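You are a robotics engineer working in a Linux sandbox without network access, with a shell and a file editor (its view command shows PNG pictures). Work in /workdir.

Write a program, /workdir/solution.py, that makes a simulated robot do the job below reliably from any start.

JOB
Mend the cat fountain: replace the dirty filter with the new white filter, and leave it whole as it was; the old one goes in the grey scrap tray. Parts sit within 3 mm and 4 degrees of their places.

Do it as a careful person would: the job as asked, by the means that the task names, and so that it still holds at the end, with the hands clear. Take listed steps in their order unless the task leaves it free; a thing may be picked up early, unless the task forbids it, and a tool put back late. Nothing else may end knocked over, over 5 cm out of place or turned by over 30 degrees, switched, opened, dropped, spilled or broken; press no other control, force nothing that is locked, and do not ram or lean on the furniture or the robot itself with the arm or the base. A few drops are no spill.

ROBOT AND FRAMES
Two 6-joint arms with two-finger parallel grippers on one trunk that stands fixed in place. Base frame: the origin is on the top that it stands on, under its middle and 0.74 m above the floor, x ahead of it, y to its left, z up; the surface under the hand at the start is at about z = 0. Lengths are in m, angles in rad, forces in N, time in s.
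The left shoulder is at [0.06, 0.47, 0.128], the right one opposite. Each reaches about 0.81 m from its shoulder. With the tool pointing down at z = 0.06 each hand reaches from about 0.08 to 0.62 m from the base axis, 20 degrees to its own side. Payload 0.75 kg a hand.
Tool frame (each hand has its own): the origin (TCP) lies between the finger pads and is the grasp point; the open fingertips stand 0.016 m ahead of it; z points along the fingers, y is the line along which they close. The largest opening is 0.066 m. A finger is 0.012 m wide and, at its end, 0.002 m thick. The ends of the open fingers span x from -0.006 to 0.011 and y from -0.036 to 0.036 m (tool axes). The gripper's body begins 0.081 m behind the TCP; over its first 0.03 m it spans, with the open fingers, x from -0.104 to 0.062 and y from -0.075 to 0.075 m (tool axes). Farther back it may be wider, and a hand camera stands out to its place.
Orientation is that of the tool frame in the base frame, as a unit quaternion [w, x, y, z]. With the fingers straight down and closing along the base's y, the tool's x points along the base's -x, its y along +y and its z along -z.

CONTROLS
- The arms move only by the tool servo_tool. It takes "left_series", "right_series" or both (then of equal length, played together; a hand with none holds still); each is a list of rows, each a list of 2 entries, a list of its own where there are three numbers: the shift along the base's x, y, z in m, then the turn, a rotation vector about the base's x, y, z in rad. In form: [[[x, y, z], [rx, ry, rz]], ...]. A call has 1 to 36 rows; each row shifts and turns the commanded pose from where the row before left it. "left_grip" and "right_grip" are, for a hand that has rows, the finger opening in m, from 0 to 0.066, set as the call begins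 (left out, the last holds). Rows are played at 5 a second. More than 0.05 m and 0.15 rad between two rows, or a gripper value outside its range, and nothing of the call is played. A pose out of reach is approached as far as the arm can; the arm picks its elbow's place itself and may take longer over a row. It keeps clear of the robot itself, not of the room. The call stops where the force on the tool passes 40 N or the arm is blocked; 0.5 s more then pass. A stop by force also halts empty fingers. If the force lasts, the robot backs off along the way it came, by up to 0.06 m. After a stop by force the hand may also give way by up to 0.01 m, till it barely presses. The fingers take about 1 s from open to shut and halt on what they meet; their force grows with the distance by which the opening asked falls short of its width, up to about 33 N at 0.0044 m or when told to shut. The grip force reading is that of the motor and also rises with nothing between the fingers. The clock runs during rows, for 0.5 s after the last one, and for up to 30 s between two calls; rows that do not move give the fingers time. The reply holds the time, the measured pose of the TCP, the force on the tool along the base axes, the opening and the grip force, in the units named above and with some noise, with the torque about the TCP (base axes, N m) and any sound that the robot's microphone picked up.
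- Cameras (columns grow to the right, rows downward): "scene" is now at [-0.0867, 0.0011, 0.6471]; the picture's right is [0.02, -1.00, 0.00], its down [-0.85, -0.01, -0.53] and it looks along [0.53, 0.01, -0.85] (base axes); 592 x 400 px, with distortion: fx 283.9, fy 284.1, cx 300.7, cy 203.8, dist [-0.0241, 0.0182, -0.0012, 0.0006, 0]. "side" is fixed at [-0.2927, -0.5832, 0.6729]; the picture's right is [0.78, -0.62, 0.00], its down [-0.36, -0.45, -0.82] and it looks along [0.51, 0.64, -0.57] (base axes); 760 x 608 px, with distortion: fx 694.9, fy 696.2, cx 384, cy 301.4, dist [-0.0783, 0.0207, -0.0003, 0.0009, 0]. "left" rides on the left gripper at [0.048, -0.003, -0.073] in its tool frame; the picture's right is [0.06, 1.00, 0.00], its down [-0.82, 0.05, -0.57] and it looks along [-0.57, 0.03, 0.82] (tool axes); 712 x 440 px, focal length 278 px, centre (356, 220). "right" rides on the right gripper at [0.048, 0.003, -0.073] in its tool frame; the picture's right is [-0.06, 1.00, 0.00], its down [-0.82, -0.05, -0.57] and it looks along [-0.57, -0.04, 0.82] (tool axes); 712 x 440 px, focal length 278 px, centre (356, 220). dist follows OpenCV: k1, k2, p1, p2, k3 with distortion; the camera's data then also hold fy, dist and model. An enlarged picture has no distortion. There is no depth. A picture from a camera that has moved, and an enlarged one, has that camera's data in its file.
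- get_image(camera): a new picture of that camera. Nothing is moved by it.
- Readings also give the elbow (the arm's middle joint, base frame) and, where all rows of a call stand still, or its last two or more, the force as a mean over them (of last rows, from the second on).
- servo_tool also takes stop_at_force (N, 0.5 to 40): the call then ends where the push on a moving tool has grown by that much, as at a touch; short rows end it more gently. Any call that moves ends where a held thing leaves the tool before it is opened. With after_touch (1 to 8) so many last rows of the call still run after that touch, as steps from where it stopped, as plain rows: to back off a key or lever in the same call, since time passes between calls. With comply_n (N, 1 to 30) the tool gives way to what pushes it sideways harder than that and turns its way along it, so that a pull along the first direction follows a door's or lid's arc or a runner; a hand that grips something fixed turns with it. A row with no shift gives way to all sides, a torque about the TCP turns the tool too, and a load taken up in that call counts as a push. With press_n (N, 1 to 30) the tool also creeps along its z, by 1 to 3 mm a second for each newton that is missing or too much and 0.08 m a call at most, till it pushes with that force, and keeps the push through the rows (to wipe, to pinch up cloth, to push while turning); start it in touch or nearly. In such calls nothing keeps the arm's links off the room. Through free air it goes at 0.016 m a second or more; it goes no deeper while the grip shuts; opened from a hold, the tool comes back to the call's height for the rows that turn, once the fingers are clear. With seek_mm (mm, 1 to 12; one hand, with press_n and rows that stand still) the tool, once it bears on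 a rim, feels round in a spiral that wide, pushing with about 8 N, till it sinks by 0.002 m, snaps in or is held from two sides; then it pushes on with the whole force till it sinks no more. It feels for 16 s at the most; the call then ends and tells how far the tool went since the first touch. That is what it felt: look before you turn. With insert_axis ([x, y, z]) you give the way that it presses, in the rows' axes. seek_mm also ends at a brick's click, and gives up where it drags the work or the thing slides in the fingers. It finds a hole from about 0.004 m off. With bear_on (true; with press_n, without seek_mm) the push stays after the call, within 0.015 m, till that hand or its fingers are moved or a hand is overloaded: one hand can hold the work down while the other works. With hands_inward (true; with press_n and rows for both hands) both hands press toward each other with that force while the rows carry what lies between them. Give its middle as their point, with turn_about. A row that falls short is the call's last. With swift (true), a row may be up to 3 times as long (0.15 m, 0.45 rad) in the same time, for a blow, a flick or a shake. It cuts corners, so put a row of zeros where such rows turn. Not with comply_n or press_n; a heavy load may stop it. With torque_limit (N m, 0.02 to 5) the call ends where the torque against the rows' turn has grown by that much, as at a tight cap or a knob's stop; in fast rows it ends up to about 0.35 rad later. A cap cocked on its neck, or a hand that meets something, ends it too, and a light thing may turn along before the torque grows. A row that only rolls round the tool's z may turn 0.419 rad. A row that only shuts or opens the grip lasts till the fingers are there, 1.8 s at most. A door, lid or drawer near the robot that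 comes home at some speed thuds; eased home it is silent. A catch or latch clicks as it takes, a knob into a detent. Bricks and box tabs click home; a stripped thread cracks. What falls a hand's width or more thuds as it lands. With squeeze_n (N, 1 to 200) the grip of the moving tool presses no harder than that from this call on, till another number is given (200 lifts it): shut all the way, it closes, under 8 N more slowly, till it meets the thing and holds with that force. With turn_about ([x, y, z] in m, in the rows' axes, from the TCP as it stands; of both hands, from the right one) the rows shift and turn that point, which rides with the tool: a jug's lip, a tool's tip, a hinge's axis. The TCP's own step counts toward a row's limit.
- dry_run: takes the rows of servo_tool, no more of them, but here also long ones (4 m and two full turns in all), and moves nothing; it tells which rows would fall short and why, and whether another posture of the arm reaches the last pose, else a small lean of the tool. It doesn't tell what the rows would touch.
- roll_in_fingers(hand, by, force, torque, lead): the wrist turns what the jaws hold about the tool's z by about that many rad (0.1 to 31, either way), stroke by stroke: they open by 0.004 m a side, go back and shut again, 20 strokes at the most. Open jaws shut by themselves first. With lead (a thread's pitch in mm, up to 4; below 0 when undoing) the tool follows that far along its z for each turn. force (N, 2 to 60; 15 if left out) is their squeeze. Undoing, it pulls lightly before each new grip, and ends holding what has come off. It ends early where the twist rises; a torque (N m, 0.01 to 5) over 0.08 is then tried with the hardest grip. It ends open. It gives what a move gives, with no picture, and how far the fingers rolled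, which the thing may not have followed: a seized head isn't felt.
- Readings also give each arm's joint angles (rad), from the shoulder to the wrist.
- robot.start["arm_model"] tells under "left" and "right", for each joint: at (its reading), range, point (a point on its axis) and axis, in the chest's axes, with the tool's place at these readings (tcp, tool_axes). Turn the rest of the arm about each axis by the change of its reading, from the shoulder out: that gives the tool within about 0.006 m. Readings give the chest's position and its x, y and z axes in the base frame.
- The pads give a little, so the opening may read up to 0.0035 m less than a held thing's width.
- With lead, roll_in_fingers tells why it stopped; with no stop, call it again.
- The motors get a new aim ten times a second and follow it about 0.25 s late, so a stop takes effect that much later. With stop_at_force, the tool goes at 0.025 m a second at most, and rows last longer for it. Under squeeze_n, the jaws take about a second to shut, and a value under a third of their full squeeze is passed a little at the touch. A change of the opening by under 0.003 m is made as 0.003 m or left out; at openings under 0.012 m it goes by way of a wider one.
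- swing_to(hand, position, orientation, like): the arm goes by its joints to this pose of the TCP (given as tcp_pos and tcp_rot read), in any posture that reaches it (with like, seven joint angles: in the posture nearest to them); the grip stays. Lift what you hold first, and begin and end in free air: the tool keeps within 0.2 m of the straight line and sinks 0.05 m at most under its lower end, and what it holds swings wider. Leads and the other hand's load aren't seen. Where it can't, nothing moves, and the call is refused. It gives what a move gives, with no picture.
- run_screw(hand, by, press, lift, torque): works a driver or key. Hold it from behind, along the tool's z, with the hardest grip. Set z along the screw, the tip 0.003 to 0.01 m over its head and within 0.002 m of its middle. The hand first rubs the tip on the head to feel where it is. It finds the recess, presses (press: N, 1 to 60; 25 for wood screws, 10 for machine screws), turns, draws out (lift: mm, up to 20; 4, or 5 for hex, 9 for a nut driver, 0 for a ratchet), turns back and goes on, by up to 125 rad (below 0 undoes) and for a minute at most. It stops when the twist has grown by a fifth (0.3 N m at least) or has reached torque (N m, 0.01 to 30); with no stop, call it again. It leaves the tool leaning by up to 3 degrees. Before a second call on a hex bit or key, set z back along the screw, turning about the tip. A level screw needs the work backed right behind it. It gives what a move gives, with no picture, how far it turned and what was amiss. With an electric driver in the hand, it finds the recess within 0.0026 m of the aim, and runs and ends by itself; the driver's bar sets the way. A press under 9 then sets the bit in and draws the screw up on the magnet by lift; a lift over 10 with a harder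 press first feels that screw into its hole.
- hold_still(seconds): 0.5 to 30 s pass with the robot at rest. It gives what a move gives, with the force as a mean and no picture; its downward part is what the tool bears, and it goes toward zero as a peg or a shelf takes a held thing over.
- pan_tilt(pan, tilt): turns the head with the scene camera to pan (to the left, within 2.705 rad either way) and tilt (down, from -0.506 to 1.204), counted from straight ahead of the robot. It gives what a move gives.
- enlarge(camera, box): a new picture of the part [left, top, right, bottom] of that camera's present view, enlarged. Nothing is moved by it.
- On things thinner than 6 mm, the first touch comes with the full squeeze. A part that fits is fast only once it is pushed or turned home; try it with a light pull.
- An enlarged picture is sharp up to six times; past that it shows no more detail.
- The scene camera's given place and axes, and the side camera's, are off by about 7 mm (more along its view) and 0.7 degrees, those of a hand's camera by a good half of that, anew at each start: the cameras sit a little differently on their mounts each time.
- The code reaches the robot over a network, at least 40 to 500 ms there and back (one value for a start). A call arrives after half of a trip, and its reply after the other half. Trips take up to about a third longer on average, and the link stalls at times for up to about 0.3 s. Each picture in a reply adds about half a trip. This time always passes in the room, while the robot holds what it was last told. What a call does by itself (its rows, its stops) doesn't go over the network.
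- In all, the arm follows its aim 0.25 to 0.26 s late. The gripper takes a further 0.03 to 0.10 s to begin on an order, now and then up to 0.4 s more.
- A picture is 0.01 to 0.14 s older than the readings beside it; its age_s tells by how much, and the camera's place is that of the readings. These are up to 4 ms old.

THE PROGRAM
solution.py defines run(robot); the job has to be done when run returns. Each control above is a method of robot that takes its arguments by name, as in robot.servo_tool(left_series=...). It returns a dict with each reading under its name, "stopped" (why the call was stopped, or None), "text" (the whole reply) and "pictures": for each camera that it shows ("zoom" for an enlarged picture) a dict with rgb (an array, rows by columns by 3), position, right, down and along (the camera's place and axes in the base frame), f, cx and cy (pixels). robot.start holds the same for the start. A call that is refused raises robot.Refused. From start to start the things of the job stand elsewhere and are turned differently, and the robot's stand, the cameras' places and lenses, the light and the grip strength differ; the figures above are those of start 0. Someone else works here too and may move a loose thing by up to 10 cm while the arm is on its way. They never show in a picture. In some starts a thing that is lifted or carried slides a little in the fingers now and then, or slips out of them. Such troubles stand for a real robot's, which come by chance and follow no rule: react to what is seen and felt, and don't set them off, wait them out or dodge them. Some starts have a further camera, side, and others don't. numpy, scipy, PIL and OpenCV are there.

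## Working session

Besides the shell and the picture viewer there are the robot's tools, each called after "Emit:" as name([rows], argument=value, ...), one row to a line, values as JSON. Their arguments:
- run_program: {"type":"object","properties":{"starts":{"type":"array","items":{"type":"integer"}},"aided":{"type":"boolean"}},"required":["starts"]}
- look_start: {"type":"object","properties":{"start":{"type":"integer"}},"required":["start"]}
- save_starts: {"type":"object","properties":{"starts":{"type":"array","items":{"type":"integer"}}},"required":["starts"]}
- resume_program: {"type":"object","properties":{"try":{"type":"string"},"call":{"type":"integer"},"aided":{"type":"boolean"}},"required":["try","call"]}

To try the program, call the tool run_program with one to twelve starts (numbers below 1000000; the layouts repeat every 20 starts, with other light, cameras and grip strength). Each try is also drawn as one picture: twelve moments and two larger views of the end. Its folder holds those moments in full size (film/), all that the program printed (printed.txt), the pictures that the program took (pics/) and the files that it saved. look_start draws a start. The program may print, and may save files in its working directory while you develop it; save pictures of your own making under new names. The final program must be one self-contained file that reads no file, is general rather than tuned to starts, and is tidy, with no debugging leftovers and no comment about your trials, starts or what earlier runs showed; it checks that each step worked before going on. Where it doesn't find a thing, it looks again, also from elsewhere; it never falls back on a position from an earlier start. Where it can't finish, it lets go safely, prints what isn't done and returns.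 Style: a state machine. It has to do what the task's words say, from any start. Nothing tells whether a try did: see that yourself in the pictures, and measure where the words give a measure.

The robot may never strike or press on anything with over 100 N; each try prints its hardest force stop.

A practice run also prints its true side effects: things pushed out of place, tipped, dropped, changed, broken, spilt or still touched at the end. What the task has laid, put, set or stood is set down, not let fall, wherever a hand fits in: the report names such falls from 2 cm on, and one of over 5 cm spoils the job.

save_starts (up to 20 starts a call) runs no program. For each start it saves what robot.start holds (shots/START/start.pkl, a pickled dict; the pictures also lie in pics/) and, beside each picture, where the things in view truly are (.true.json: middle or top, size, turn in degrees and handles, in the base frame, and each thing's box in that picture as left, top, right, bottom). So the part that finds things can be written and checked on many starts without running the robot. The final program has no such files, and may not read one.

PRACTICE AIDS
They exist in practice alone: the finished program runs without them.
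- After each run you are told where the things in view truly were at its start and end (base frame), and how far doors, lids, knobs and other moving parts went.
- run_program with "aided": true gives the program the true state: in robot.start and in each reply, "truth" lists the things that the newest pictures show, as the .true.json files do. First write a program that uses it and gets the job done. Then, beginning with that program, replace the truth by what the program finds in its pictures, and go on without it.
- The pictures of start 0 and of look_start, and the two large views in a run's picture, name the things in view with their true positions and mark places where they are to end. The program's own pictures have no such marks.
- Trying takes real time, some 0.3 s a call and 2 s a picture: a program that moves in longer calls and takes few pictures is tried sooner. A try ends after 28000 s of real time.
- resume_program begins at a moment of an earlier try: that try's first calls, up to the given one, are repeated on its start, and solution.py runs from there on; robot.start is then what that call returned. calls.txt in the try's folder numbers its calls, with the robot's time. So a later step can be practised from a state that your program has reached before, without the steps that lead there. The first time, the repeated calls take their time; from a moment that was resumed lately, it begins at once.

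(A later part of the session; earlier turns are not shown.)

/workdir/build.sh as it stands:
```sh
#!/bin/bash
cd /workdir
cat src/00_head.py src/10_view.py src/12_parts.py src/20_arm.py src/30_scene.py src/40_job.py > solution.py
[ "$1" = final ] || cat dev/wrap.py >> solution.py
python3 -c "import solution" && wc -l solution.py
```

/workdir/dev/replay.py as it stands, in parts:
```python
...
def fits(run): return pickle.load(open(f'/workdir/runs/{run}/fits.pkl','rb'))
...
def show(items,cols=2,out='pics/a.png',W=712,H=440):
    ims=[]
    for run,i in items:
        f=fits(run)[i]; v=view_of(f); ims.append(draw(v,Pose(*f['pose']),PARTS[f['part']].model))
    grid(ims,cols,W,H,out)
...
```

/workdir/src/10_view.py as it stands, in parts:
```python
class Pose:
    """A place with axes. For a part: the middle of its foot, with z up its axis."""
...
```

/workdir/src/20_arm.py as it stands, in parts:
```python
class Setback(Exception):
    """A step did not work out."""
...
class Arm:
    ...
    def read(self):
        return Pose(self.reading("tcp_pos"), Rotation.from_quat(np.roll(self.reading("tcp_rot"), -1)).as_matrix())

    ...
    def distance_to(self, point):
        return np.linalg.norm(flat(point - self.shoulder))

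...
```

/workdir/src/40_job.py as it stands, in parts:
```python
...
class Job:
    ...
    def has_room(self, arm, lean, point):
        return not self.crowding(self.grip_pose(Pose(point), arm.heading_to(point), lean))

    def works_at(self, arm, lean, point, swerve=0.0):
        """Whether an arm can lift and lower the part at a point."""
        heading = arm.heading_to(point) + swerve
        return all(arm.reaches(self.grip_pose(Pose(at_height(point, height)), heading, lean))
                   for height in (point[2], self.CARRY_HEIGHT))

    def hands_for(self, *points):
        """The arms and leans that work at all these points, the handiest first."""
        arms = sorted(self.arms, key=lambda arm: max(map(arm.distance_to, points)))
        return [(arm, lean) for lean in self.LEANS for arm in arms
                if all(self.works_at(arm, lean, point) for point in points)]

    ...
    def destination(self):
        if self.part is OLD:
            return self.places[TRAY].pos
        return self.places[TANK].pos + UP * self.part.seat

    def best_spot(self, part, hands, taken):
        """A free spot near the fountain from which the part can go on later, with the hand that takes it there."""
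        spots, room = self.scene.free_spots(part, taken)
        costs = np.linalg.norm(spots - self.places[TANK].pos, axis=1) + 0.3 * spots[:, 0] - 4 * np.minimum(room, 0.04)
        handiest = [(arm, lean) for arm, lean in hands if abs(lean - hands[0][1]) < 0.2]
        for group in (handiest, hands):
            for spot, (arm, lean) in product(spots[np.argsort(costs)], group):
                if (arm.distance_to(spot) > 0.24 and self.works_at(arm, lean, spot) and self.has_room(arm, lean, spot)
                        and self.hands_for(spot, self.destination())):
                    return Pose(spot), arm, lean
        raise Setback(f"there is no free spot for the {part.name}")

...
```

```bash
cd /workdir && sed -n 270,543p src/40_job.py; cat dev/wrap.py
```

```text
                raise Setback(f"the {arm.name} camera does not show its fingers")
        self.scene.refresh()
        if self.astray:
            return State.TRACE
        for thing in (TANK, TRAY, OLD, NEW, DISH, DAISY):
            if thing not in self.stack:
                sought = self.landmark if thing is TANK else thing
                place = self.scene.find(sought, sought.seat if sought in self.stack else 0.0, self.places.get(thing))
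                if not place:
                    raise Setback(f"the {sought.name} is not to be seen")
                self.places[thing] = Pose(flat(place.pos), place.rot)
        self.scene.orderly = self.scene.view
        return State.CHOOSE

    def choose(self):
        """Take apart what is wrong, scrap the dirty filter, build up."""
        if self.stack != self.WHOLE[:len(self.stack)] or (self.stack == self.WHOLE and not self.clicked):
            self.part = self.stack[-1]
        elif not self.scrapped:
            self.part = OLD
        elif self.stack != self.WHOLE:
            self.part = self.WHOLE[len(self.stack)]
        else:
            print("The fountain is whole with the white filter in it, and the dirty one is in the scrap tray.")
            return State.END
        return State.PLAN

    def plan(self):
        """The part goes straight to its end if it is due there and one plain grip serves both ends; else it is parked."""
        part, place = self.part, self.place_of(self.part)
        if part.overturned:
            self.errand = State.OFFER
            self.hand, self.lean, self.swerve = self.awkward_grip(place, self.arms)
            return State.TAKE

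        def plain(hands):
            on_table = place.upright and place.pos[2] == 0
            return [hand for hand in hands if part in self.stack or (on_table and self.has_room(*hand, place.pos))]

        due = part is OLD or (self.scrapped and self.stack + [part] == self.WHOLE[:len(self.stack) + 1])
        hands, self.swerve = plain(self.hands_for(place.pos, self.destination())), 0.0
        if due and hands:
            self.errand = State.SCRAP if part is OLD else State.FIT
            self.hand, self.lean = hands[0]
            return State.SIGHT
        hands = plain(self.hands_for(place.pos))
        if not hands:
            arm, lean, self.swerve = self.awkward_grip(place, self.arms)
            hands = [(arm, lean)]
        self.errand = State.PARK
        self.goal, self.hand, self.lean = self.parking(hands)
        return State.HOLD if part is DAISY and part in self.stack else State.TAKE

    def hold(self):
        """The hand rolls over, so that its bracket keeps below the other hand, and stands astride the dish's boss."""
        arm = self.helper
        heading = arm.heading_to(self.places[TANK].pos) - 0.38 * arm.side
        rot, ahead = tool_axes(heading, np.radians(50), np.pi), turn(UP * heading)[:, 0]

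        def astride(dish):
            return Pose(dish.pos + self.DISH_FLOOR * UP - 0.018 * ahead - 0.016 * rot[:, 2], rot)

        target = astride(self.home_in(arm, DISH, lambda dish: astride(dish).shifted(0.055 * UP)))
        arm.way_back = [target.shifted(0.035 * UP - 0.09 * ahead), target.shifted(0.02 * UP)]
        arm.sink_to(target, [0.045])
        reached = arm.feel_down(target, np.r_[0.037, 0.029, 0.021, 0.014, np.arange(0.009, -0.015, -0.003)])
        if reached is None or reached > 0.008:
            raise Setback("the other hand does not come down on the dish")
        for _ in range(4):
            if arm.reading("force")[2] < 14:
                arm.push(-3 * UP)
        return State.TAKE

    def sight(self):
        arm = self.hand
        thing = TRAY if self.errand is State.SCRAP else self.landmark

        def hover_for(place):
            foot = place.pos + UP * (0.1 if thing is TRAY else self.STEM_HEIGHT + 0.005 - thing.seat)
            return self.grip_pose(Pose(foot), arm.heading_to(foot), self.lean)

        place = self.home_in(arm, thing, hover_for)
        self.goal = place.shifted(UP * (self.TRAY_FLOOR if thing is TRAY else self.part.seat - thing.seat))
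        self.goal_skew = arm.skew
        return State.TAKE

    def take(self):
        arm, part = self.hand, self.part
        thing = self.landmark if part in self.stack else part
        above = UP * (part.seat - thing.seat)

        def target_for(place):
            swerve = self.swerve
            if self.errand is State.FIT:
                turned = arm.heading_to(self.goal.pos) - arm.heading_to(place.pos)
                matching = wrap(place.yaw + turned - self.yaws[part.seat], part.period)
                swerve = matching if self.works_at(arm, self.lean, place.pos, matching) else swerve
            return self.grip_pose(place.shifted(above), arm.heading_to(place.pos) + swerve, self.lean)

        rise, up = 0.065 if thing is TANK else 0.035, self.place_of(part).axis
        place = self.home_in(arm, thing, lambda place: target_for(place).shifted(up * rise))
        target = target_for(place)
        self.clear_fingers()
        arm.sink_to(target, np.arange(rise - 0.01, 0.018, -0.01), up)
        if arm.feel_down(target, [0.016, 0.009, 0.004, 0.0], up) is not None:
            raise Setback(f"something is in the way over the {part.name}")
        self.grasp, self.astray = target.inverse() @ place.shifted(above), True
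        arm.grip(0.0)
        if self.offered and self.holding:
            return State.ACCEPT
        pose = self.see_grasp()
        if part in self.stack:
            self.yaws.setdefault(part.seat, pose.yaw)
        return State.UNCLIP if part is DAISY and part in self.stack else State.LIFT

    def unclip(self):
        arm, start = self.hand, self.hand.tool
        self.link.heard = ""
        for _ in range(18):
            arm.push(3 * UP, upright=0.5)
            if "pop" in self.link.heard or (arm.tool.pos[2] > start.pos[2] + 0.005 and arm.reading("force")[2] > -6):
                break
        else:
            raise Setback("the daisy does not come off")
        arm.move(start.shifted(0.035 * UP), step=0.008, free=False)
        self.see_grasp()
        self.stack.remove(DAISY)
        self.clicked = False
        self.helper.relax()
        self.rest(self.helper)
        return State.LIFT

    def lift(self):
        arm = self.hand
        arm.move(arm.tool.shifted(self.lift_from(arm.tool @ self.grasp)), step=0.012)
        self.see_grasp()
        if self.part in self.stack:
            self.stack.remove(self.part)
        self.places.pop(self.part, None)
        return self.errand

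    def offer(self):
        """High over the table the hand tips up till the part's face looks at the other hand."""
        arm = self.hand
        heading, back = -arm.side * np.pi / 2, np.array([0.0, 0.07 * arm.side, 0.0])
        down = Pose(self.MEETING + back, tool_axes(heading, self.LEANS[0]))
        level = Pose(self.MEETING, tool_axes(heading, np.pi / 2 + self.lean))
        arm.travel(down, self.TRAVEL_HEIGHT, step=0.02)
        arm.way_back = [down]
        arm.move(level, step=0.02)
        arm.way_back.append(level.shifted(back))
        place = self.part.turned_over(arm.tool @ self.grasp)
        self.offered = self.lean, self.grasp
        self.swap_hands()
        self.places[self.part] = place
        _, self.lean, self.swerve = self.awkward_grip(place, [self.hand])
        self.errand, self.goal = State.PARK, self.parking([(self.hand, self.lean)])[0]
        return State.TAKE

    def accept(self):
        self.offered = None
        self.helper.grip(self.OPEN)
        self.rest(self.helper)
        return State.PARK

    def park(self):
        self.carry_to_goal()
        self.set_down()
        return State.SURVEY

    def scrap(self):
        self.hand.skew = self.goal_skew
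        self.carry_to_goal()
        if self.scene.has_moved(TRAY, self.places[TRAY]):
            raise Setback("the tray has moved")
        self.set_down()
        return State.SURVEY

    def fit(self):
        """Where the part catches on the stem, the hand tries a little to each side."""
        arm, part = self.hand, self.part
        arm.skew = self.goal_skew
        self.carry_to_goal()
        if self.scene.has_moved(self.landmark, self.place_of(self.landmark)):
            raise Setback("the fountain has moved")
        self.link.heard = ""
        top = self.STEM_HEIGHT - part.seat + 0.005
        arm.sink_to(self.tool_for(self.goal.pos, self.yaws[part.seat]), [top + 0.016])
        for offset in np.r_[[ZERO], 0.002 * spokes_of(6)[[0, 3, 1, 4, 2, 5]]]:
            self.see_grasp()
            target = self.tool_for(self.goal.pos + offset, self.yaws[part.seat])
            arm.sink_to(target, top + np.array([0.009, 0.004, 0.0]))
            heights = np.arange(top - 0.003, -0.015, -0.003)
            past_shoulder = (heights < 0.108 - part.seat) & (heights > 0.008)
            reached = arm.feel_down(target, heights[~past_shoulder | (np.arange(len(heights)) % 2 == 0)])
            if reached is None:
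                break
            if reached < 0.005 or "snap" in self.link.heard:
                self.stack.append(part)
                return State.PRESS if part is DAISY else State.RELEASE
            top = reached + 0.002
            arm.move(target.shifted(UP * (top + 0.009)), step=0.006, free=False)
        raise Setback(f"the {part.name} does not go down to its seat")

    def press(self):
        for _ in range(16):
            if "snap" in self.link.heard:
                self.clicked = True
                return State.RELEASE
            self.hand.push(-2.5 * UP)
        raise Setback("the daisy does not click")

    def release(self):
        place = self.hand.tool @ self.grasp
        self.let_go()
        place = self.part.locate(self.hand.look(), place, 0.01)
        if place.share < 0.55 or np.linalg.norm(place.pos - self.goal.pos) > 0.005 or place.tilt > 0.06:
            raise Setback(f"the {self.part.name} does not sit right")
        self.astray = False
        return State.SURVEY

    def recover(self):
        """A part that is still in the fingers is parked. Then all is looked over anew."""
        self.withdraw_offer()
        if self.holding and self.part not in self.stack:
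            self.hand.relax()
            self.rest(self.helper)
            self.errand, self.goal = State.PARK, self.parking([(self.hand, self.lean)])[0]
            return State.LIFT
        if self.grasp:
            self.let_go()
        return State.SURVEY if self.setbacks <= self.MOST_SETBACKS else State.GIVE_UP

    def trace(self):
        """Wherever the part has come to rest, it is the next to be taken."""
        if self.part in self.stack:
            self.stack.remove(self.part)
        self.places.pop(self.part, None)
        sought = self.part.other_side if self.part.overturned else self.part
        seat = self.places[TANK].pos + UP * sought.seat
        below = seat if np.linalg.norm(flat(self.left_at - seat)) < 0.03 else flat(self.left_at)
        self.part, place = self.scene.find_fallen(sought, below)
        if not place:
            raise Setback(f"the {sought.name} is not to be seen")
        if self.part is sought and place.upright and np.linalg.norm(place.pos - seat) < 0.02:
            self.stack.append(self.part)
        elif place.upright and place.pos[2] < 0.015:
            self.places[self.part] = Pose(flat(place.pos), turn(UP * place.yaw))
        else:
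            self.places[self.part] = place
        return State.PLAN

    def give_up(self):
        troubles = (Setback, self.link.robot.Refused)
        with suppress(*troubles):
            self.withdraw_offer()
        if self.holding:
            with suppress(*troubles):
                self.hand.relax()
                self.hand.feel_down(self.hand.tool, -np.arange(0.0, self.hand.tool.pos[2], 0.004))
        with suppress(*troubles):
            if self.grasp:
                self.let_go()
        for arm in (self.hand, self.helper):
            with suppress(*troubles):
                self.rest(arm)
        left = [f"fit the {part.name}" for i, part in enumerate(self.WHOLE) if self.stack[:i + 1] != self.WHOLE[:i + 1]]
        left += ["press the daisy home"] * (not self.clicked)
        print("Not done: " + ", ".join(["scrap the dirty filter"] * (not self.scrapped) + left or ["the last check"]))
        return State.END


def run(robot):
    Job(robot).run()


# ---------------- development wrapper ----------------
import pickle, time, traceback
np.set_printoptions(precision=4, suppress=True, linewidth=220)
TN = {'dish': 'teal dish', 'tank': 'fountain tank', 'daisy': 'daisy spout', 'dirty filter': 'dirty filter', 'white filter': 'white filter', 'scrap tray': 'grey scrap tray'}
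G = dict(link=None, calls=0, pics=0, fits=[], truth={})
import builtins
_LOG = []
def print(*a):
    line = ' '.join(map(str, a)); _LOG.append(line)
    if not line.startswith((' ', '[', 'fountain shift')): builtins.print(line[:400])
def mm(v): return '(' + ' '.join(f'{x*1e3:.1f}' for x in v) + ')'
def tpos(part):
    t = G['truth'].get(TN[part.name])
    return None if t is None else np.array([*t['centre'][:2], t['centre'][2] - t['size'][2] / 2])
def tdesc(*parts):
    out = []
    for p in parts:
        t = G['truth'].get(TN[p.name])
        if t: out.append(f"{p.name[:5]} {mm(tpos(p))} y{t['yaw']:.0f} t{t['tilt']}")
    return ' | '.join(out)
_call = Link.call
def call(self, control, **a):
    r = _call(self, control, **a); G['calls'] += 1; G['pics'] += bool(r.get('pictures'))
    for t in r.get('truth') or []:
        if 'centre' in t: G['truth'][t['name']] = t
    if r.get('heard'): print(f"    #{G['calls']} heard", r['heard'])
    if r.get('stopped'): print(f"    #{G['calls']} STOPPED", r['stopped'])
    return r
Link.call = call
_pic = Link.picture
_init = View.__init__
def vinit(self, picture, camera=None):
    _init(self, picture, camera); self.picture = picture
View.__init__ = vinit
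_loc = Part.locate
def locate(self, view, guess, distance, **k):
    t0 = time.process_time(); p = _loc(self, view, guess, distance, **k); t = tpos(self)
    cam = 'scene' if view.camera.pos[2] > 0.55 else 'hand'
    print(f"    #{G['calls']} fit{len(G['fits'])} {cam} {self.name[:5]} d{distance} sh {p.share:.2f} n {p.support} at {mm(p.pos)} yaw {np.degrees(p.yaw):.0f} tilt {np.degrees(p.tilt):.1f} vsguess {mm(p.pos-guess.pos)}" + (f" err {mm(p.pos-t)}" if t is not None else '') + f" {time.process_time()-t0:.1f}s")
    pic = dict(view.picture); pic['rgb'] = cv2.imencode('.png', pic['rgb'])[1]
    G['fits'].append(dict(part=self.name, pic=pic, cam=(view.camera.pos, view.camera.rot), guess=(guess.pos, guess.rot), distance=distance, k=k, pose=(p.pos, p.rot), share=p.share, support=p.support, truth=dict(G['truth']), call=G['calls']))
    return p
Part.locate = locate
_asl = Part.locate_aslant
def aslant(self, view, middle, distance):
    t0 = time.process_time(); p = _asl(self, view, middle, distance)
    print(f"    #{G['calls']} fit{len(G['fits'])} ASLANT {self.name[:5]} mid {mm(middle)} sh {p.share:.2f} n {p.support} at {mm(p.pos)} axis {p.axis} tilt {np.degrees(p.tilt):.1f} {tdesc(self)} {time.process_time()-t0:.1f}s")
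    pic = dict(view.picture); pic['rgb'] = cv2.imencode('.png', pic['rgb'])[1]
    G['fits'].append(dict(part=self.name, pic=pic, cam=(view.camera.pos, view.camera.rot), guess=(middle, np.eye(3)), distance=distance, k={}, pose=(p.pos, p.rot), share=p.share, support=p.support, truth=dict(G['truth']), call=G['calls'], aslant=True))
    return p
Part.locate_aslant = aslant
_feel = Arm.feel_down
def feel(self, target, heights, up=UP):
    r = _feel(self, target, heights, up)
    print(f"    #{G['calls']} feel {self.name} reached {r if r is None else round(r*1e3,1)} off {mm(self.tool.pos-target.pos)} F {self.reading('force')} {tdesc(G['job'].part, TANK)}")
    return r
Arm.feel_down = feel
_sink = Arm.sink_to
def sink(self, target, heights, up=UP):
    _sink(self, target, heights, up)
    print(f"    #{G['calls']} sunk {self.name} off {mm(self.tool.pos-target.pos-up*heights[-1])} ang {np.degrees(turn_vector(self.tool.rot@target.rot.T)).round(1)} {tdesc(G['job'].part, TANK)}")
Arm.sink_to = sink
_move = Arm.move
def move(self, target, **k):
    _move(self, target, **k)
    if k.get('free') is False: print(f"        step #{G['calls']} z {target.pos[2]*1e3:.1f} off {mm(self.tool.pos-target.pos)} F {self.reading('force')} {tdesc(G['job'].part)}")
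Arm.move = move
_push = Arm.push
def push(self, force, **k):
    r = _push(self, force, **k)
    print(f"      push {self.name} {mm(self.tool.pos)} F {self.reading('force')} {tdesc(DAISY, DISH, TANK)}")
    return r
Arm.push = push
_cal = Arm.calibrate
def cal(self):
    r = _cal(self); print('    calibrate', self.name, r, self.mount and mm(self.mount.pos - self.given_mount.pos)); return r
Arm.calibrate = cal
for _s in State:
    if hasattr(Job, _s.name.lower()):
        def _w(f, name):
            def g(self):
                G['job'] = self
                print(f"[{self.link.state['time_s']:.0f}s #{G['calls']}] {name} {self.part and self.part.name} {self.hand and self.hand.name} lean {round(np.degrees(self.lean))} swerve {round(np.degrees(self.swerve))} open {self.hand and self.hand.reading('opening')} {tdesc(self.part) if self.part else ''}")
                return f(self)
            return g
        setattr(Job, _s.name.lower(), _w(getattr(Job, _s.name.lower()), _s.name))
_run = run
def run(robot):
    for t in robot.start.get('truth') or []:
        if 'centre' in t: G['truth'][t['name']] = t
    try: _run(robot)
    except Exception: print(traceback.format_exc())
    print(' calls', G['calls'], 'pics', G['pics'], 'cpu', time.process_time()); print(' ', tdesc(TANK, NEW, DISH, DAISY, OLD, TRAY)); open('log.txt', 'w').write('\n'.join(_LOG) + '\n')
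    pickle.dump(G['fits'], open('fits.pkl', 'wb'))
```

```bash
cd /workdir && cp -r src dev/src_025 && python3 - <<'E'
p='src/40_job.py'
s=open(p).read()
old=s[s.index("        handiest = [(arm, lean) for arm, lean in hands if abs"):s.index("        raise Setback(f\"there is no free spot")]
new='''        handiest = [(arm, lean) for arm, lean in hands if abs(lean - hands[0][1]) < 0.2]
        for group, onward in ((handiest, [self.destination()]), (hands, [self.destination()]), (hands, [])):
            for spot, (arm, lean) in product(spots[np.argsort(costs)], group):
                if (arm.distance_to(spot) > 0.24 and self.works_at(arm, lean, spot) and self.has_room(arm, lean, spot)
                        and self.hands_for(spot, *onward)):
                    return Pose(spot), arm, lean
'''
s=s.replace(old,new)
s=s.replace('"""A free spot near the fountain from which the part can go on later, with the hand that takes it there."""','"""A free spot near the fountain, best one from which the part can go straight on, with the hand for it."""')
open(p,'w').write(s)
E
./build.sh && cat dev/plan_test.py | head -80
```

```text
1456 solution.py
import pickle,json,sys,time
exec(open('/workdir/solution.py').read().split('# ---------------- dev')[0])
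np.set_printoptions(precision=2,suppress=True,linewidth=200)
def setup(s):
    S=pickle.load(open(f'shots/{s}/start.pkl','rb')); R=type('R',(),{})(); R.start=S
    T={t['name']:t for t in json.load(open(f'shots/{s}/pics/000_scene.true.json'))['things'] if 'centre' in t}
    j=Job(R)
    for p,n in ((TANK,'fountain tank'),(NEW,'white filter'),(TRAY,'grey scrap tray')): j.places[p]=Pose(flat(np.array(T[n]['centre'])))
    j.scene.view.sample=lambda ch,px,f=j.scene.view.sample: f(ch,px)
    return j
if __name__=='__main__' and sys.argv[1]=='plan':
  for s in range(20):
    j=setup(s); out=[]
    try:
        for k in range(9):
            if j.choose() is State.END: break
            st=j.plan(); out.append(f"{j.part.name[:5]}>{j.errand.name[0]} {j.hand.name[0]}{np.degrees(j.lean):.0f}"+(f" sw{np.degrees(j.swerve):.0f}" if j.swerve else '')+(f" {j.goal.pos[:2]}" if j.errand is State.PARK else ''))
            if j.part in j.stack: j.stack.remove(j.part)
            j.places.pop(j.part,None)
            if j.errand is State.PARK: j.places[j.part]=j.goal
            elif j.errand is State.SCRAP: j.places[j.part]=j.places[TRAY]
            else: j.stack.append(j.part); j.clicked=j.part is DAISY
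    except Setback as e: out.append(str(e))
    print(s,j.places[TANK].pos[:2],' | '.join(out))
if __name__=='__main__' and sys.argv[1]=='offer':
  j=setup(5)
  def path(arm,P):
    q=arm.inverse(P[0],arm.joints); Q=[]; err=0
    for a,b in zip(P,P[1:]):
        for t in np.linspace(0,1,25):
            p=Pose(a.pos+t*(b.pos-a.pos),turn(t*turn_vector(b.rot@a.rot.T))@a.rot); q=arm.inverse(p,q); Q.append(q); err=max(err,np.linalg.norm(arm.forward(q)[0].pos-p.pos))
    Q=np.array(Q); print('  ',arm.name,'min',Q.min(0),'max',Q.max(0),'end',Q[-1],'maxstep',np.abs(np.diff(Q,axis=0)).max(0),'err',round(err,4))
  rest=lambda arm:Pose(at_height(arm.shoulder+[0.25,0,0],0.25),tool_axes(0,0.26))
  for arm in j.arms:
    for part in (DAISY,NEW):
      for lean in np.radians([0,14,-7]):
        j.part,j.hand,j.lean=part.other_side,arm,lean
        grasp=j.grip_pose(Pose(ZERO),0,lean).inverse()
        heading, back = -arm.side * np.pi / 2, np.array([0.0, 0.07 * arm.side, 0.0])
        down = Pose(j.MEETING + back, tool_axes(heading, j.LEANS[0])); level = Pose(j.MEETING, tool_axes(heading, np.pi / 2 + lean))
        place=j.part.turned_over(level@grasp); j.swap_hands(); _,l,sw=j.awkward_grip(place,[j.hand]); g=j.parking([(j.hand,l)])[0]
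        print(arm.name,part.name,round(np.degrees(lean)),'axis',place.axis,place.pos,'B lean',np.degrees(l).round(),'sw',np.degrees(sw).round(),'park',g.pos)
        path(arm,[rest(arm),down,level]); t=j.grip_pose(place,j.hand.heading_to(place.pos)+sw,l)
        path(j.hand,[rest(j.hand),t.shifted(0.11*place.axis+0.045*UP),t,j.grip_pose(Pose(at_height(g.pos,0.158)),j.hand.heading_to(g.pos),l)])
```

Emit:
run_program(starts=[20,21,22,23,24,25,26,27,28,29,30,31], aided=true)

```text
start 20: the program ran to its end; ended at 572 s after 397 calls; force stops 0; side effects: none; picture: runs/026_start20/film.png
truly, at the start (base frame, m): fountain tank middle [0.243, 0.066, 0.064], turned -91.0 degrees; white filter middle [0.285, 0.265, 0.016], turned -62.0 degrees; teal dish middle [0.243, 0.066, 0.098], turned -91.0 degrees; daisy spout middle [0.243, 0.066, 0.131], turned -91.0 degrees; scrap top [0.286, -0.25, 0.004], turned -90.0 degrees; grey scrap tray middle [0.286, -0.25, 0.018], turned -90.0 degrees; leaflet middle [0.536, 0.062, 0.133], turned -91.0 degrees
truly, at the end (base frame, m): fountain tank middle [0.243, 0.063, 0.064], turned -92.0 degrees; white filter middle [0.242, 0.064, 0.069], turned -92.0 degrees; teal dish middle [0.243, 0.063, 0.098], turned -89.0 degrees; daisy spout middle [0.243, 0.063, 0.131], turned -91.0 degrees; dirty filter middle [0.283, -0.231, 0.02], turned -112.0 degrees; scrap top [0.286, -0.25, 0.004], turned -90.0 degrees; grey scrap tray middle [0.286, -0.25, 0.018], turned -90.0 degrees
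TAKE: the white filter is not where it was
The fountain is whole with the white filter in it, and the dirty one is in the scrap tray.

start 21: the program ran to its end; ended at 627 s after 367 calls; force stops 0; side effects: none; picture: runs/026_start21/film.png
truly, at the start (base frame, m): fountain tank middle [0.264, 0.022, 0.064], turned -86.0 degrees; white filter middle [0.267, 0.262, 0.016], turned -94.0 degrees; teal dish middle [0.264, 0.022, 0.098], turned -86.0 degrees; daisy spout middle [0.264, 0.022, 0.131], turned -86.0 degrees; scrap top [0.321, -0.286, 0.004], turned -90.0 degrees; grey scrap tray middle [0.321, -0.286, 0.018], turned -90.0 degrees; leaflet middle [0.557, 0.041, 0.133], turned -86.0 degrees
truly, at the end (base frame, m): fountain tank middle [0.264, 0.021, 0.064], turned -87.0 degrees; white filter middle [0.264, 0.021, 0.069], turned -87.0 degrees; teal dish middle [0.264, 0.021, 0.098], turned -87.0 degrees; daisy spout middle [0.264, 0.021, 0.131], turned -87.0 degrees; dirty filter middle [0.319, -0.282, 0.02], turned -120.0 degrees; scrap top [0.321, -0.286, 0.004], turned -90.0 degrees; grey scrap tray middle [0.321, -0.286, 0.018], turned -90.0 degrees
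The fountain is whole with the white filter in it, and the dirty one is in the scrap tray.

start 22: the program ran to its end; ended at 592 s after 366 calls; force stops 0; side effects: none; picture: runs/026_start22/film.png
truly, at the start (base frame, m): fountain tank middle [0.286, 0.013, 0.064], turned -100.0 degrees; white filter middle [0.286, 0.26, 0.016], turned -125.0 degrees; teal dish middle [0.286, 0.013, 0.098], turned -100.0 degrees; daisy spout middle [0.286, 0.013, 0.131], turned -100.0 degrees; scrap top [0.321, -0.286, 0.004], turned -90.0 degrees; grey scrap tray middle [0.321, -0.286, 0.018], turned -90.0 degrees; leaflet middle [0.575, -0.04, 0.133], turned -100.0 degrees
truly, at the end (base frame, m): fountain tank middle [0.286, 0.013, 0.064], turned -100.0 degrees; white filter middle [0.286, 0.012, 0.069], turned -158.0 degrees; teal dish middle [0.286, 0.013, 0.098], turned -100.0 degrees; daisy spout middle [0.286, 0.013, 0.131], turned -100.0 degrees; dirty filter middle [0.32, -0.286, 0.02], turned -127.0 degrees; scrap top [0.321, -0.286, 0.004], turned -90.0 degrees; grey scrap tray middle [0.321, -0.286, 0.018], turned -90.0 degrees
The fountain is whole with the white filter in it, and the dirty one is in the scrap tray.

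start 23: the program ran to its end; ended at 568 s after 400 calls; force stops 0; side effects: none; picture: runs/026_start23/film.png
truly, at the start (base frame, m): fountain tank middle [0.187, 0.108, 0.064], turned -99.0 degrees; white filter middle [0.288, 0.334, 0.016], turned -92.0 degrees; teal dish middle [0.187, 0.108, 0.098], turned -99.0 degrees; daisy spout middle [0.187, 0.108, 0.131], turned -99.0 degrees; scrap top [0.25, -0.215, 0.004], turned -90.0 degrees; grey scrap tray middle [0.25, -0.215, 0.018], turned -90.0 degrees; leaflet middle [0.477, 0.06, 0.133], turned -99.0 degrees
truly, at the end (base frame, m): fountain tank middle [0.187, 0.108, 0.064], turned -99.0 degrees; white filter middle [0.188, 0.108, 0.069], turned -98.0 degrees; teal dish middle [0.188, 0.108, 0.098], turned -99.0 degrees; daisy spout middle [0.187, 0.108, 0.131], turned -99.0 degrees; dirty filter middle [0.251, -0.209, 0.02], turned -122.0 degrees; scrap top [0.251, -0.215, 0.004], turned -90.0 degrees; grey scrap tray middle [0.251, -0.215, 0.018], turned -90.0 degrees
TAKE: the white filter is not where it was
The fountain is whole with the white filter in it, and the dirty one is in the scrap tray.

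start 24: the program ran to its end; ended at 649 s after 398 calls; force stops 0; side effects: none; picture: runs/026_start24/film.png
truly, at the start (base frame, m): fountain tank middle [0.23, -0.004, 0.064], turned -98.0 degrees; white filter middle [0.323, 0.201, 0.016], turned -98.0 degrees; teal dish middle [0.23, -0.004, 0.098], turned -98.0 degrees; daisy spout middle [0.23, -0.004, 0.131], turned -98.0 degrees; scrap top [0.25, -0.286, 0.004], turned -90.0 degrees; grey scrap tray middle [0.25, -0.286, 0.018], turned -90.0 degrees; leaflet middle [0.521, -0.044, 0.133], turned -98.0 degrees
truly, at the end (base frame, m): fountain tank middle [0.229, -0.006, 0.064], turned -99.0 degrees; white filter middle [0.23, -0.006, 0.069], turned -93.0 degrees; teal dish middle [0.229, -0.005, 0.098], turned -87.0 degrees; daisy spout middle [0.229, -0.006, 0.131], turned -98.0 degrees; dirty filter middle [0.25, -0.284, 0.02], turned -124.0 degrees; scrap top [0.25, -0.286, 0.004], turned -90.0 degrees; grey scrap tray middle [0.25, -0.286, 0.018], turned -90.0 degrees
TAKE: the dish is not where it was
The fountain is whole with the white filter in it, and the dirty one is in the scrap tray.

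start 25: the program ran to its end; ended at 557 s after 372 calls; force stops 0; side effects: none; picture: runs/026_start25/film.png
truly, at the start (base frame, m): fountain tank middle [0.312, -0.001, 0.064], turned -92.0 degrees; white filter middle [0.283, 0.241, 0.016], turned -94.0 degrees; teal dish middle [0.312, -0.001, 0.098], turned -92.0 degrees; daisy spout middle [0.312, -0.001, 0.131], turned -92.0 degrees; scrap top [0.321, -0.286, 0.004], turned -90.0 degrees; grey scrap tray middle [0.321, -0.286, 0.018], turned -90.0 degrees; leaflet middle [0.605, -0.014, 0.133], turned -92.0 degrees
truly, at the end (base frame, m): fountain tank middle [0.311, -0.001, 0.064], turned -92.0 degrees; white filter middle [0.311, -0.002, 0.069], turned -88.0 degrees; teal dish middle [0.31, -0.001, 0.098], turned -107.0 degrees; daisy spout middle [0.311, -0.001, 0.131], turned -92.0 degrees; dirty filter middle [0.321, -0.282, 0.02], turned -121.0 degrees; scrap top [0.321, -0.286, 0.004], turned -90.0 degrees; grey scrap tray middle [0.321, -0.286, 0.018], turned -90.0 degrees
The fountain is whole with the white filter in it, and the dirty one is in the scrap tray.

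start 26: the program ran to its end; ended at 585 s after 363 calls; force stops 0; side effects: none; picture: runs/026_start26/film.png
truly, at the start (base frame, m): fountain tank middle [0.257, 0.085, 0.064], turned -89.0 degrees; white filter middle [0.33, 0.322, 0.016], turned -82.0 degrees; teal dish middle [0.257, 0.085, 0.098], turned -89.0 degrees; daisy spout middle [0.257, 0.085, 0.131], turned -89.0 degrees; scrap top [0.321, -0.215, 0.004], turned -90.0 degrees; leaflet middle [0.55, 0.092, 0.133], turned -89.0 degrees; grey scrap tray middle [0.321, -0.215, 0.018], turned -90.0 degrees
truly, at the end (base frame, m): fountain tank middle [0.257, 0.085, 0.064], turned -89.0 degrees; white filter middle [0.257, 0.084, 0.069], turned -87.0 degrees; teal dish middle [0.257, 0.084, 0.098], turned -86.0 degrees; daisy spout middle [0.257, 0.085, 0.131], turned -89.0 degrees; dirty filter middle [0.327, -0.199, 0.02], turned -110.0 degrees; scrap top [0.321, -0.215, 0.004], turned -90.0 degrees; grey scrap tray middle [0.321, -0.215, 0.018], turned -90.0 degrees
The fountain is whole with the white filter in it, and the dirty one is in the scrap tray.

start 27: the program ran to its end; ended at 601 s after 374 calls; force stops 0; side effects: none; picture: runs/026_start27/film.png
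truly, at the start (base frame, m): fountain tank middle [0.22, 0.06, 0.064], turned -81.0 degrees; white filter middle [0.15, 0.297, 0.016], turned -76.0 degrees; teal dish middle [0.22, 0.06, 0.098], turned -81.0 degrees; daisy spout middle [0.22, 0.06, 0.131], turned -81.0 degrees; scrap top [0.25, -0.215, 0.004], turned -90.0 degrees; grey scrap tray middle [0.25, -0.215, 0.018], turned -90.0 degrees; leaflet middle [0.51, 0.107, 0.133], turned -81.0 degrees
truly, at the end (base frame, m): fountain tank middle [0.219, 0.065, 0.064], turned -79.0 degrees; white filter middle [0.22, 0.065, 0.069], turned -74.0 degrees; teal dish middle [0.219, 0.064, 0.098], turned -80.0 degrees; daisy spout middle [0.219, 0.065, 0.131], turned -81.0 degrees; dirty filter middle [0.252, -0.198, 0.02], turned -98.0 degrees; scrap top [0.25, -0.215, 0.004], turned -90.0 degrees; grey scrap tray middle [0.25, -0.215, 0.018], turned -90.0 degrees; leaflet middle [0.51, 0.107, 0.133], turned -81.0 degrees
The fountain is whole with the white filter in it, and the dirty one is in the scrap tray.

start 28: the program ran to its end; ended at 572 s after 370 calls; force stops 0; side effects: none; picture: runs/026_start28/film.png
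truly, at the start (base frame, m): fountain tank middle [0.216, -0.113, 0.064], turned -85.0 degrees; white filter middle [0.142, 0.1, 0.016], turned -112.0 degrees; teal dish middle [0.216, -0.113, 0.098], turned -85.0 degrees; daisy spout middle [0.216, -0.113, 0.131], turned -85.0 degrees; scrap top [0.286, -0.392, 0.004], turned -90.0 degrees; grey scrap tray middle [0.286, -0.392, 0.018], turned -90.0 degrees; leaflet middle [0.508, -0.087, 0.133], turned -85.0 degrees
truly, at the end (base frame, m): fountain tank middle [0.216, -0.113, 0.064], turned -85.0 degrees; white filter middle [0.215, -0.113, 0.069], turned -146.0 degrees; teal dish middle [0.216, -0.112, 0.098], turned -87.0 degrees; daisy spout middle [0.216, -0.113, 0.131], turned -88.0 degrees; dirty filter middle [0.29, -0.394, 0.02], turned -136.0 degrees; scrap top [0.286, -0.392, 0.004], turned -90.0 degrees; grey scrap tray middle [0.286, -0.392, 0.018], turned -90.0 degrees
The fountain is whole with the white filter in it, and the dirty one is in the scrap tray.

start 29: the program ran to its end; ended at 735 s after 506 calls; force stops 0; side effects: none; picture: runs/026_start29/film.png
truly, at the start (base frame, m): fountain tank middle [0.226, 0.179, 0.064], turned -91.0 degrees; white filter middle [0.276, 0.326, 0.016], turned -90.0 degrees; teal dish middle [0.226, 0.179, 0.098], turned -91.0 degrees; daisy spout middle [0.226, 0.179, 0.131], turned -91.0 degrees; scrap top [0.286, -0.179, 0.004], turned -90.0 degrees; leaflet middle [0.52, 0.175, 0.133], turned -91.0 degrees; grey scrap tray middle [0.286, -0.179, 0.018], turned -90.0 degrees
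truly, at the end (base frame, m): fountain tank middle [0.226, 0.181, 0.064], turned -90.0 degrees; white filter middle [0.226, 0.18, 0.069], turned -90.0 degrees; teal dish middle [0.226, 0.18, 0.098], turned -88.0 degrees; daisy spout middle [0.226, 0.181, 0.131], turned -91.0 degrees; dirty filter middle [0.287, -0.165, 0.02], turned -73.0 degrees; scrap top [0.286, -0.179, 0.004], turned -90.0 degrees; grey scrap tray middle [0.286, -0.179, 0.018], turned -90.0 degrees; leaflet middle [0.52, 0.175, 0.133], turned -91.0 degrees
TAKE: the dirty filter is not where it was
The fountain is whole with the white filter in it, and the dirty one is in the scrap tray.

start 30: the program ran to its end; ended at 325 s after 242 calls; force stops 0; side effects: none; picture: runs/026_start30/film.png
truly, at the start (base frame, m): fountain tank middle [0.242, -0.02, 0.064], turned -76.0 degrees; white filter middle [0.311, 0.219, 0.016], turned -90.0 degrees; teal dish middle [0.242, -0.02, 0.098], turned -76.0 degrees; daisy spout middle [0.242, -0.02, 0.131], turned -76.0 degrees; scrap top [0.321, -0.286, 0.004], turned -90.0 degrees; leaflet middle [0.527, 0.049, 0.133], turned -76.0 degrees; grey scrap tray middle [0.321, -0.286, 0.018], turned -90.0 degrees
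truly, at the end (base frame, m): fountain tank middle [0.242, -0.02, 0.064], turned -76.0 degrees; white filter middle [0.311, 0.219, 0.016], turned -90.0 degrees; teal dish middle [0.079, -0.175, 0.017], turned -57.0 degrees; daisy spout middle [0.119, 0.145, 0.014], turned -89.0 degrees; dirty filter middle [0.242, -0.02, 0.069], turned -76.0 degrees; scrap top [0.321, -0.286, 0.004], turned -90.0 degrees; grey scrap tray middle [0.321, -0.286, 0.018], turned -90.0 degrees
SIGHT: the scrap tray is not where it was
SIGHT: the scrap tray is not where it was
SIGHT: the scrap tray is not where it was
SIGHT: the scrap tray is not where it was
SIGHT: the scrap tray is not where it was
SIGHT: the scrap tray is not where it was
SIGHT: the scrap tray is not where it was
SIGHT: the scrap tray is not where it was
SIGHT: the scrap tray is not where it was
Not done: scrap the dirty filter, fit the white filter, fit the dish, fit the daisy, press the daisy home

start 31: the program ran to its end; ended at 643 s after 369 calls; force stops 0; side effects: none; picture: runs/026_start31/film.png
truly, at the start (base frame, m): fountain tank middle [0.231, -0.06, 0.064], turned -81.0 degrees; white filter middle [0.255, 0.217, 0.016], turned -79.0 degrees; teal dish middle [0.231, -0.06, 0.098], turned -81.0 degrees; daisy spout middle [0.231, -0.06, 0.131], turned -81.0 degrees; scrap top [0.286, -0.321, 0.004], turned -90.0 degrees; leaflet middle [0.521, -0.015, 0.133], turned -81.0 degrees; grey scrap tray middle [0.286, -0.321, 0.018], turned -90.0 degrees
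truly, at the end (base frame, m): fountain tank middle [0.231, -0.058, 0.064], turned -80.0 degrees; white filter middle [0.232, -0.059, 0.069], turned -82.0 degrees; teal dish middle [0.232, -0.058, 0.098], turned -81.0 degrees; daisy spout middle [0.231, -0.058, 0.131], turned -81.0 degrees; dirty filter middle [0.286, -0.319, 0.02], turned -121.0 degrees; scrap top [0.286, -0.321, 0.004], turned -90.0 degrees; grey scrap tray middle [0.286, -0.321, 0.018], turned -90.0 degrees
The fountain is whole with the white filter in it, and the dirty one is in the scrap tray.
```

```bash
cd /workdir; grep -n "scrap" runs/026_start30/log.txt | head -30; cat dev/replay.py
```

```text
5:    #9 fit1 scene scrap d0.03 sh 0.93 n 89 at (299.9 -280.7 0.8) yaw 2 tilt 3.9 vsguess (5.9 -0.7 0.8) err (-21.1 5.3 0.3) 0.0s
67:    #86 fit13 scene scrap d0.03 sh 1.00 n 96 at (311.7 -287.3 -12.0) yaw 0 tilt 0.3 vsguess (11.3 -6.2 -12.0) err (-9.3 -1.3 -12.5) 0.0s
102:    #130 fit22 scene scrap d0.03 sh 1.00 n 96 at (311.7 -287.3 -12.0) yaw 0 tilt 0.3 vsguess (7.6 -5.5 -12.0) err (-9.3 -1.3 -12.5) 0.0s
109:    #136 fit26 hand scrap d0.07 sh 1.00 n 34 at (318.7 -286.9 -0.7) yaw 0 tilt 0.6 vsguess (14.6 -5.1 -0.7) err (-2.3 -0.9 -1.2) 0.4s
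111:    #140 fit27 hand scrap d0.015 sh 1.00 n 27 at (335.1 -264.8 -20.7) yaw -90 tilt 0.6 vsguess (14.6 22.8 -20.6) err (14.1 21.2 -21.2) 0.4s
112:SIGHT: the scrap tray is not where it was
116:    #145 fit29 scene scrap d0.03 sh 1.00 n 96 at (311.8 -287.4 -12.1) yaw 0 tilt 0.3 vsguess (7.7 -5.6 -12.1) err (-9.2 -1.4 -12.6) 0.0s
123:    #151 fit33 hand scrap d0.07 sh 1.00 n 25 at (320.3 -302.8 2.2) yaw 0 tilt 0.1 vsguess (16.2 -21.0 2.2) err (-0.7 -16.8 1.7) 0.4s
124:SIGHT: the scrap tray is not where it was
128:    #156 fit35 scene scrap d0.03 sh 1.00 n 96 at (311.7 -287.2 -11.9) yaw 0 tilt 0.4 vsguess (7.6 -5.4 -11.9) err (-9.3 -1.2 -12.4) 0.0s
135:    #162 fit39 hand scrap d0.07 sh 1.00 n 22 at (320.3 -313.7 2.0) yaw 0 tilt 0.8 vsguess (16.1 -31.9 2.0) err (-0.7 -27.7 1.5) 0.4s
136:SIGHT: the scrap tray is not where it was
140:    #167 fit41 scene scrap d0.03 sh 1.00 n 96 at (311.6 -287.2 -11.8) yaw 0 tilt 0.4 vsguess (7.5 -5.4 -11.8) err (-9.4 -1.2 -12.3) 0.0s
147:    #173 fit45 hand scrap d0.07 sh 1.00 n 33 at (319.5 -286.7 1.9) yaw 0 tilt 0.9 vsguess (15.4 -4.9 1.9) err (-1.5 -0.7 1.4) 0.4s
149:    #177 fit46 hand scrap d0.015 sh 1.00 n 27 at (323.1 -279.6 -4.4) yaw -89 tilt 0.8 vsguess (0.8 7.6 -7.2) err (2.1 6.4 -4.9) 0.4s
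150:SIGHT: the scrap tray is not where it was
154:    #182 fit48 scene scrap d0.03 sh 1.00 n 96 at (311.7 -287.3 -11.9) yaw 0 tilt 0.3 vsguess (7.6 -5.5 -11.9) err (-9.3 -1.3 -12.4) 0.0s
161:    #188 fit52 hand scrap d0.07 sh 0.00 n 0 at (320.3 -286.1 8.5) yaw -180 tilt 1.7 vsguess (16.1 -4.3 8.5) err (-0.7 -0.1 8.0) 0.4s
162:SIGHT: the scrap tray is not where it was
166:    #193 fit54 scene scrap d0.03 sh 1.00 n 96 at (311.7 -287.3 -11.9) yaw 0 tilt 0.3 vsguess (7.6 -5.5 -11.9) err (-9.3 -1.3 -12.4) 0.0s
173:    #199 fit58 hand scrap d0.07 sh 1.00 n 31 at (329.0 -294.3 -7.8) yaw -90 tilt 0.9 vsguess (24.9 -12.5 -7.8) err (8.0 -8.3 -8.3) 0.4s
175:    #203 fit59 hand scrap d0.015 sh 1.00 n 14 at (326.1 -291.3 -7.6) yaw -90 tilt 0.0 vsguess (-2.4 -0.0 -0.0) err (5.1 -5.3 -8.1) 0.4s
176:SIGHT: the scrap tray is not where it was
180:    #208 fit61 scene scrap d0.03 sh 1.00 n 96 at (311.7 -287.3 -12.0) yaw 0 tilt 0.3 vsguess (7.6 -5.5 -12.0) err (-9.3 -1.3 -12.5) 0.0s
187:    #214 fit65 hand scrap d0.07 sh 1.00 n 37 at (322.6 -285.0 1.9) yaw 0 tilt 1.0 vsguess (18.5 -3.2 1.9) err (1.6 1.0 1.4) 0.4s
189:    #218 fit66 hand scrap d0.015 sh 1.00 n 25 at (320.7 -288.7 0.8) yaw 0 tilt 0.4 vsguess (-0.1 -1.2 -0.0) err (-0.3 -2.7 0.3) 0.4s
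190:SIGHT: the scrap tray is not where it was
194:    #223 fit68 scene scrap d0.03 sh 1.00 n 96 at (311.7 -287.2 -11.9) yaw 0 tilt 0.3 vsguess (7.6 -5.5 -11.9) err (-9.3 -1.2 -12.4) 0.0s
201:    #229 fit72 hand scrap d0.07 sh 1.00 n 26 at (327.2 -304.9 -8.9) yaw -90 tilt 0.9 vsguess (23.1 -23.2 -8.9) err (6.2 -18.9 -9.4) 0.4s
202:SIGHT: the scrap tray is not where it was
exec(open('/workdir/dev/vis.py').read())
PARTS={p.name:p for p in (TANK,TRAY,OLD,NEW,DISH,DAISY)}
def fits(run): return pickle.load(open(f'/workdir/runs/{run}/fits.pkl','rb'))
def view_of(f):
    pic=dict(f['pic']); pic['rgb']=cv2.imdecode(pic['rgb'],1)
    return View(pic,Pose(*f['cam']))
def show(items,cols=2,out='pics/a.png',W=712,H=440):
    ims=[]
    for run,i in items:
        f=fits(run)[i]; v=view_of(f); ims.append(draw(v,Pose(*f['pose']),PARTS[f['part']].model))
    grid(ims,cols,W,H,out)
import glob
def dec(pic):
    pic=dict(pic); pic['rgb']=cv2.imdecode(pic['rgb'],1); return View(pic)
def drops():
    out=[]
    for r in sorted(glob.glob('/workdir/runs/022_*/drops.pkl')):
        for d in pickle.load(open(r,'rb')): d['run']=r.split('/')[-2]; out.append(d)
    return out
```

```bash
cd /workdir && for s in 20 21 22 23 24 25 26 27 28 29 31; do echo -n "$s: "; grep "hand scrap" runs/026_start$s/log.txt | awk '{printf "%s/%s ", $7,$9}'; echo; done; grep -h -B2 -A3 "not where" runs/026_start{20,23,24,29}/log.txt | cut -c1-220
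```

```text
20: 1.00/42 1.00/43 1.00/44 
21: 1.00/64 1.00/50 
22: 1.00/56 1.00/42 
23: 1.00/52 1.00/53 
24: 1.00/64 1.00/53 
25: 1.00/75 1.00/52 
26: 1.00/51 1.00/47 1.00/48 
27: 1.00/63 1.00/51 1.00/53 
28: 1.00/62 1.00/51 
29: 1.00/52 1.00/51 1.00/56 1.00/70 1.00/51 1.00/44 1.00/49 1.00/54 
31: 1.00/64 1.00/53 
    #208 sunk left off (-0.1 -0.2 -1.1) ang [-0.3 -0.  -0.2] white (243.0 322.0 0.5) y-62 t0 | tank (243.0 63.0 0.5) y-92 t0
    #209 fit44 hand white d0.015 sh 0.00 n 0 at (279.2 262.5 -3.4) yaw -4 tilt 2.3 vsguess (-6.1 -4.7 -3.4) err (36.2 -59.5 -3.9) 0.5s
TAKE: the white filter is not where it was
[307s #209] RECOVER white filter left lean 15 swerve 0 open 0.0659 white (243.0 322.0 0.5) y-62 t0
[307s #209] SURVEY white filter left lean 15 swerve 0 open 0.0659 white (243.0 322.0 0.5) y-62 t0
    #213 fit45 scene tank d0.03 sh 0.94 n 209 at (235.0 72.4 4.6) yaw -2 tilt 0.6 vsguess (-2.7 -0.5 4.6) err (-8.0 9.4 4.1) 0.0s
--
    #210 sunk left off (0.9 0.6 0.5) ang [-0.4  0.1  0.4] white (327.0 288.0 0.5) y-92 t0 | tank (187.0 108.0 0.5) y-99 t0
    #211 fit43 hand white d0.015 sh 0.00 n 0 at (273.1 324.3 -6.9) yaw 27 tilt 0.5 vsguess (-20.1 -11.5 -7.4) err (-53.9 36.3 -7.4) 0.6s
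TAKE: the white filter is not where it was
[303s #211] RECOVER white filter left lean 15 swerve 0 open 0.0659 white (327.0 288.0 0.5) y-92 t0
[303s #211] SURVEY white filter left lean 15 swerve 0 open 0.0659 white (327.0 288.0 0.5) y-92 t0
    #215 fit44 scene tank d0.03 sh 0.93 n 207 at (183.7 115.3 3.2) yaw 6 tilt 0.8 vsguess (-1.6 -0.5 3.2) err (-3.3 7.3 2.7) 0.0s
--
    #273 sunk left off (0.7 -0.1 0.0) ang [-0.2  0.1 -0.2] dish (32.0 214.0 0.0) y-110 t0 | tank (229.0 -6.0 0.5) y-99 t0
    #274 fit56 hand dish d0.015 sh 0.05 n 11 at (120.2 155.3 -19.3) yaw -2 tilt 1.9 vsguess (8.3 -12.1 -13.7) err (88.2 -58.7 -19.3) 0.3s
TAKE: the dish is not where it was
[448s #274] RECOVER dish left lean 15 swerve 0 open 0.0659 dish (32.0 214.0 0.0) y-110 t0
[448s #274] SURVEY dish left lean 15 swerve 0 open 0.0659 dish (32.0 214.0 0.0) y-110 t0
    #278 fit57 scene tank d0.03 sh 0.95 n 212 at (230.2 -8.7 -12.4) yaw 4 tilt 0.3 vsguess (7.0 -0.1 -12.4) err (1.2 -2.7 -12.9) 0.0s
--
    #206 sunk right off (-0.2 -0.2 0.4) ang [-0.2 -0.1  0.2] dirty (125.0 20.0 0.5) y-104 t0 | tank (226.0 181.0 0.5) y-90 t0
    #207 fit40 hand dirty d0.015 sh 0.20 n 43 at (160.7 20.0 15.1) yaw -22 tilt 0.4 vsguess (-16.3 16.9 14.2) err (35.7 -0.0 14.6) 0.5s
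TAKE: the dirty filter is not where it was
[307s #207] RECOVER dirty filter right lean 15 swerve 0 open 0.0659 dirty (125.0 20.0 0.5) y-104 t0
[307s #207] SURVEY dirty filter right lean 15 swerve 0 open 0.0659 dirty (125.0 20.0 0.5) y-104 t0
    #211 fit41 scene tank d0.03 sh 0.95 n 210 at (228.2 184.1 8.2) yaw 0 tilt 0.7 vsguess (-4.6 -2.4 8.2) err (2.2 3.1 7.7) 0.0s
```

```bash
cd /workdir && cat dev/vis.py | head -40; python3 - <<'E'
exec(open('/workdir/dev/replay.py').read())
show([('026_start30',26),('026_start30',27),('026_start30',33),('026_start30',52),('026_start20',[i for i,f in enumerate(fits('026_start20')) if f['part']=='scrap tray' and f['cam'][0][2]<0.5][0]),('026_start20',[i for i,f in enumerate(fits('026_start20')) if f['part']=='scrap tray' and f['cam'][0][2]<0.5][1])])
E
```

```text
import sys,pickle,glob,json,os,time
for f in ('00_head','10_view','12_parts'): exec(open(f'/workdir/src/{f}.py').read())
np.set_printoptions(precision=4,suppress=True,linewidth=200)
def load(run): return pickle.load(open(f'/workdir/runs/{run}/data.pkl','rb'))
def tr(d,name):
    for t in d['truth'] or []:
        if t['name']==name: return t
TN={'dish':'teal dish','tank':'fountain tank','daisy':'daisy spout','dirty filter':'dirty filter','white filter':'white filter','scrap tray':'grey scrap tray'}
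def tpose(d,part):
    t=tr(d,TN[part.name]); return Pose([*t['centre'][:2],t['foot_top_z'][0]],turn(UP*np.radians(t['yaw']+(90 if part is TRAY else 0))))
def draw(view,pose,model,im=None,S=2,span=3):
    if im is None: im=cv2.resize(view.rgb.astype(np.uint8)[:,:,::-1].copy(),None,fx=S,fy=S,interpolation=cv2.INTER_CUBIC)
    for e in model(pose.local(view.camera.pos)):
        px=view.project(pose(e.points))
        for p in px[view.unhidden(px)]: cv2.circle(im,tuple(((p+0.5)*S-0.5).round().astype(int)),1,(0,0,255),-1)
        P,n,px,_=find_edges(view,pose,e,span)
        for p in px: cv2.circle(im,tuple(((p+0.5)*S-0.5).round().astype(int)),1,(0,255,0),-1)
    return im
def grid(ims,cols,W=640,H=400,out='pics/a.png'):
    ims=[cv2.resize(i,(W,H),interpolation=cv2.INTER_AREA) for i in ims]
    while len(ims)%cols: ims.append(ims[0]*0)
    cv2.imwrite(out,np.vstack([np.hstack(ims[i:i+cols]) for i in range(0,len(ims),cols)]))
def toolpose(st,h): return Pose(st[h+'_tcp_pos'],Rotation.from_quat(np.roll(st[h+'_tcp_rot'],-1)).as_matrix())
```

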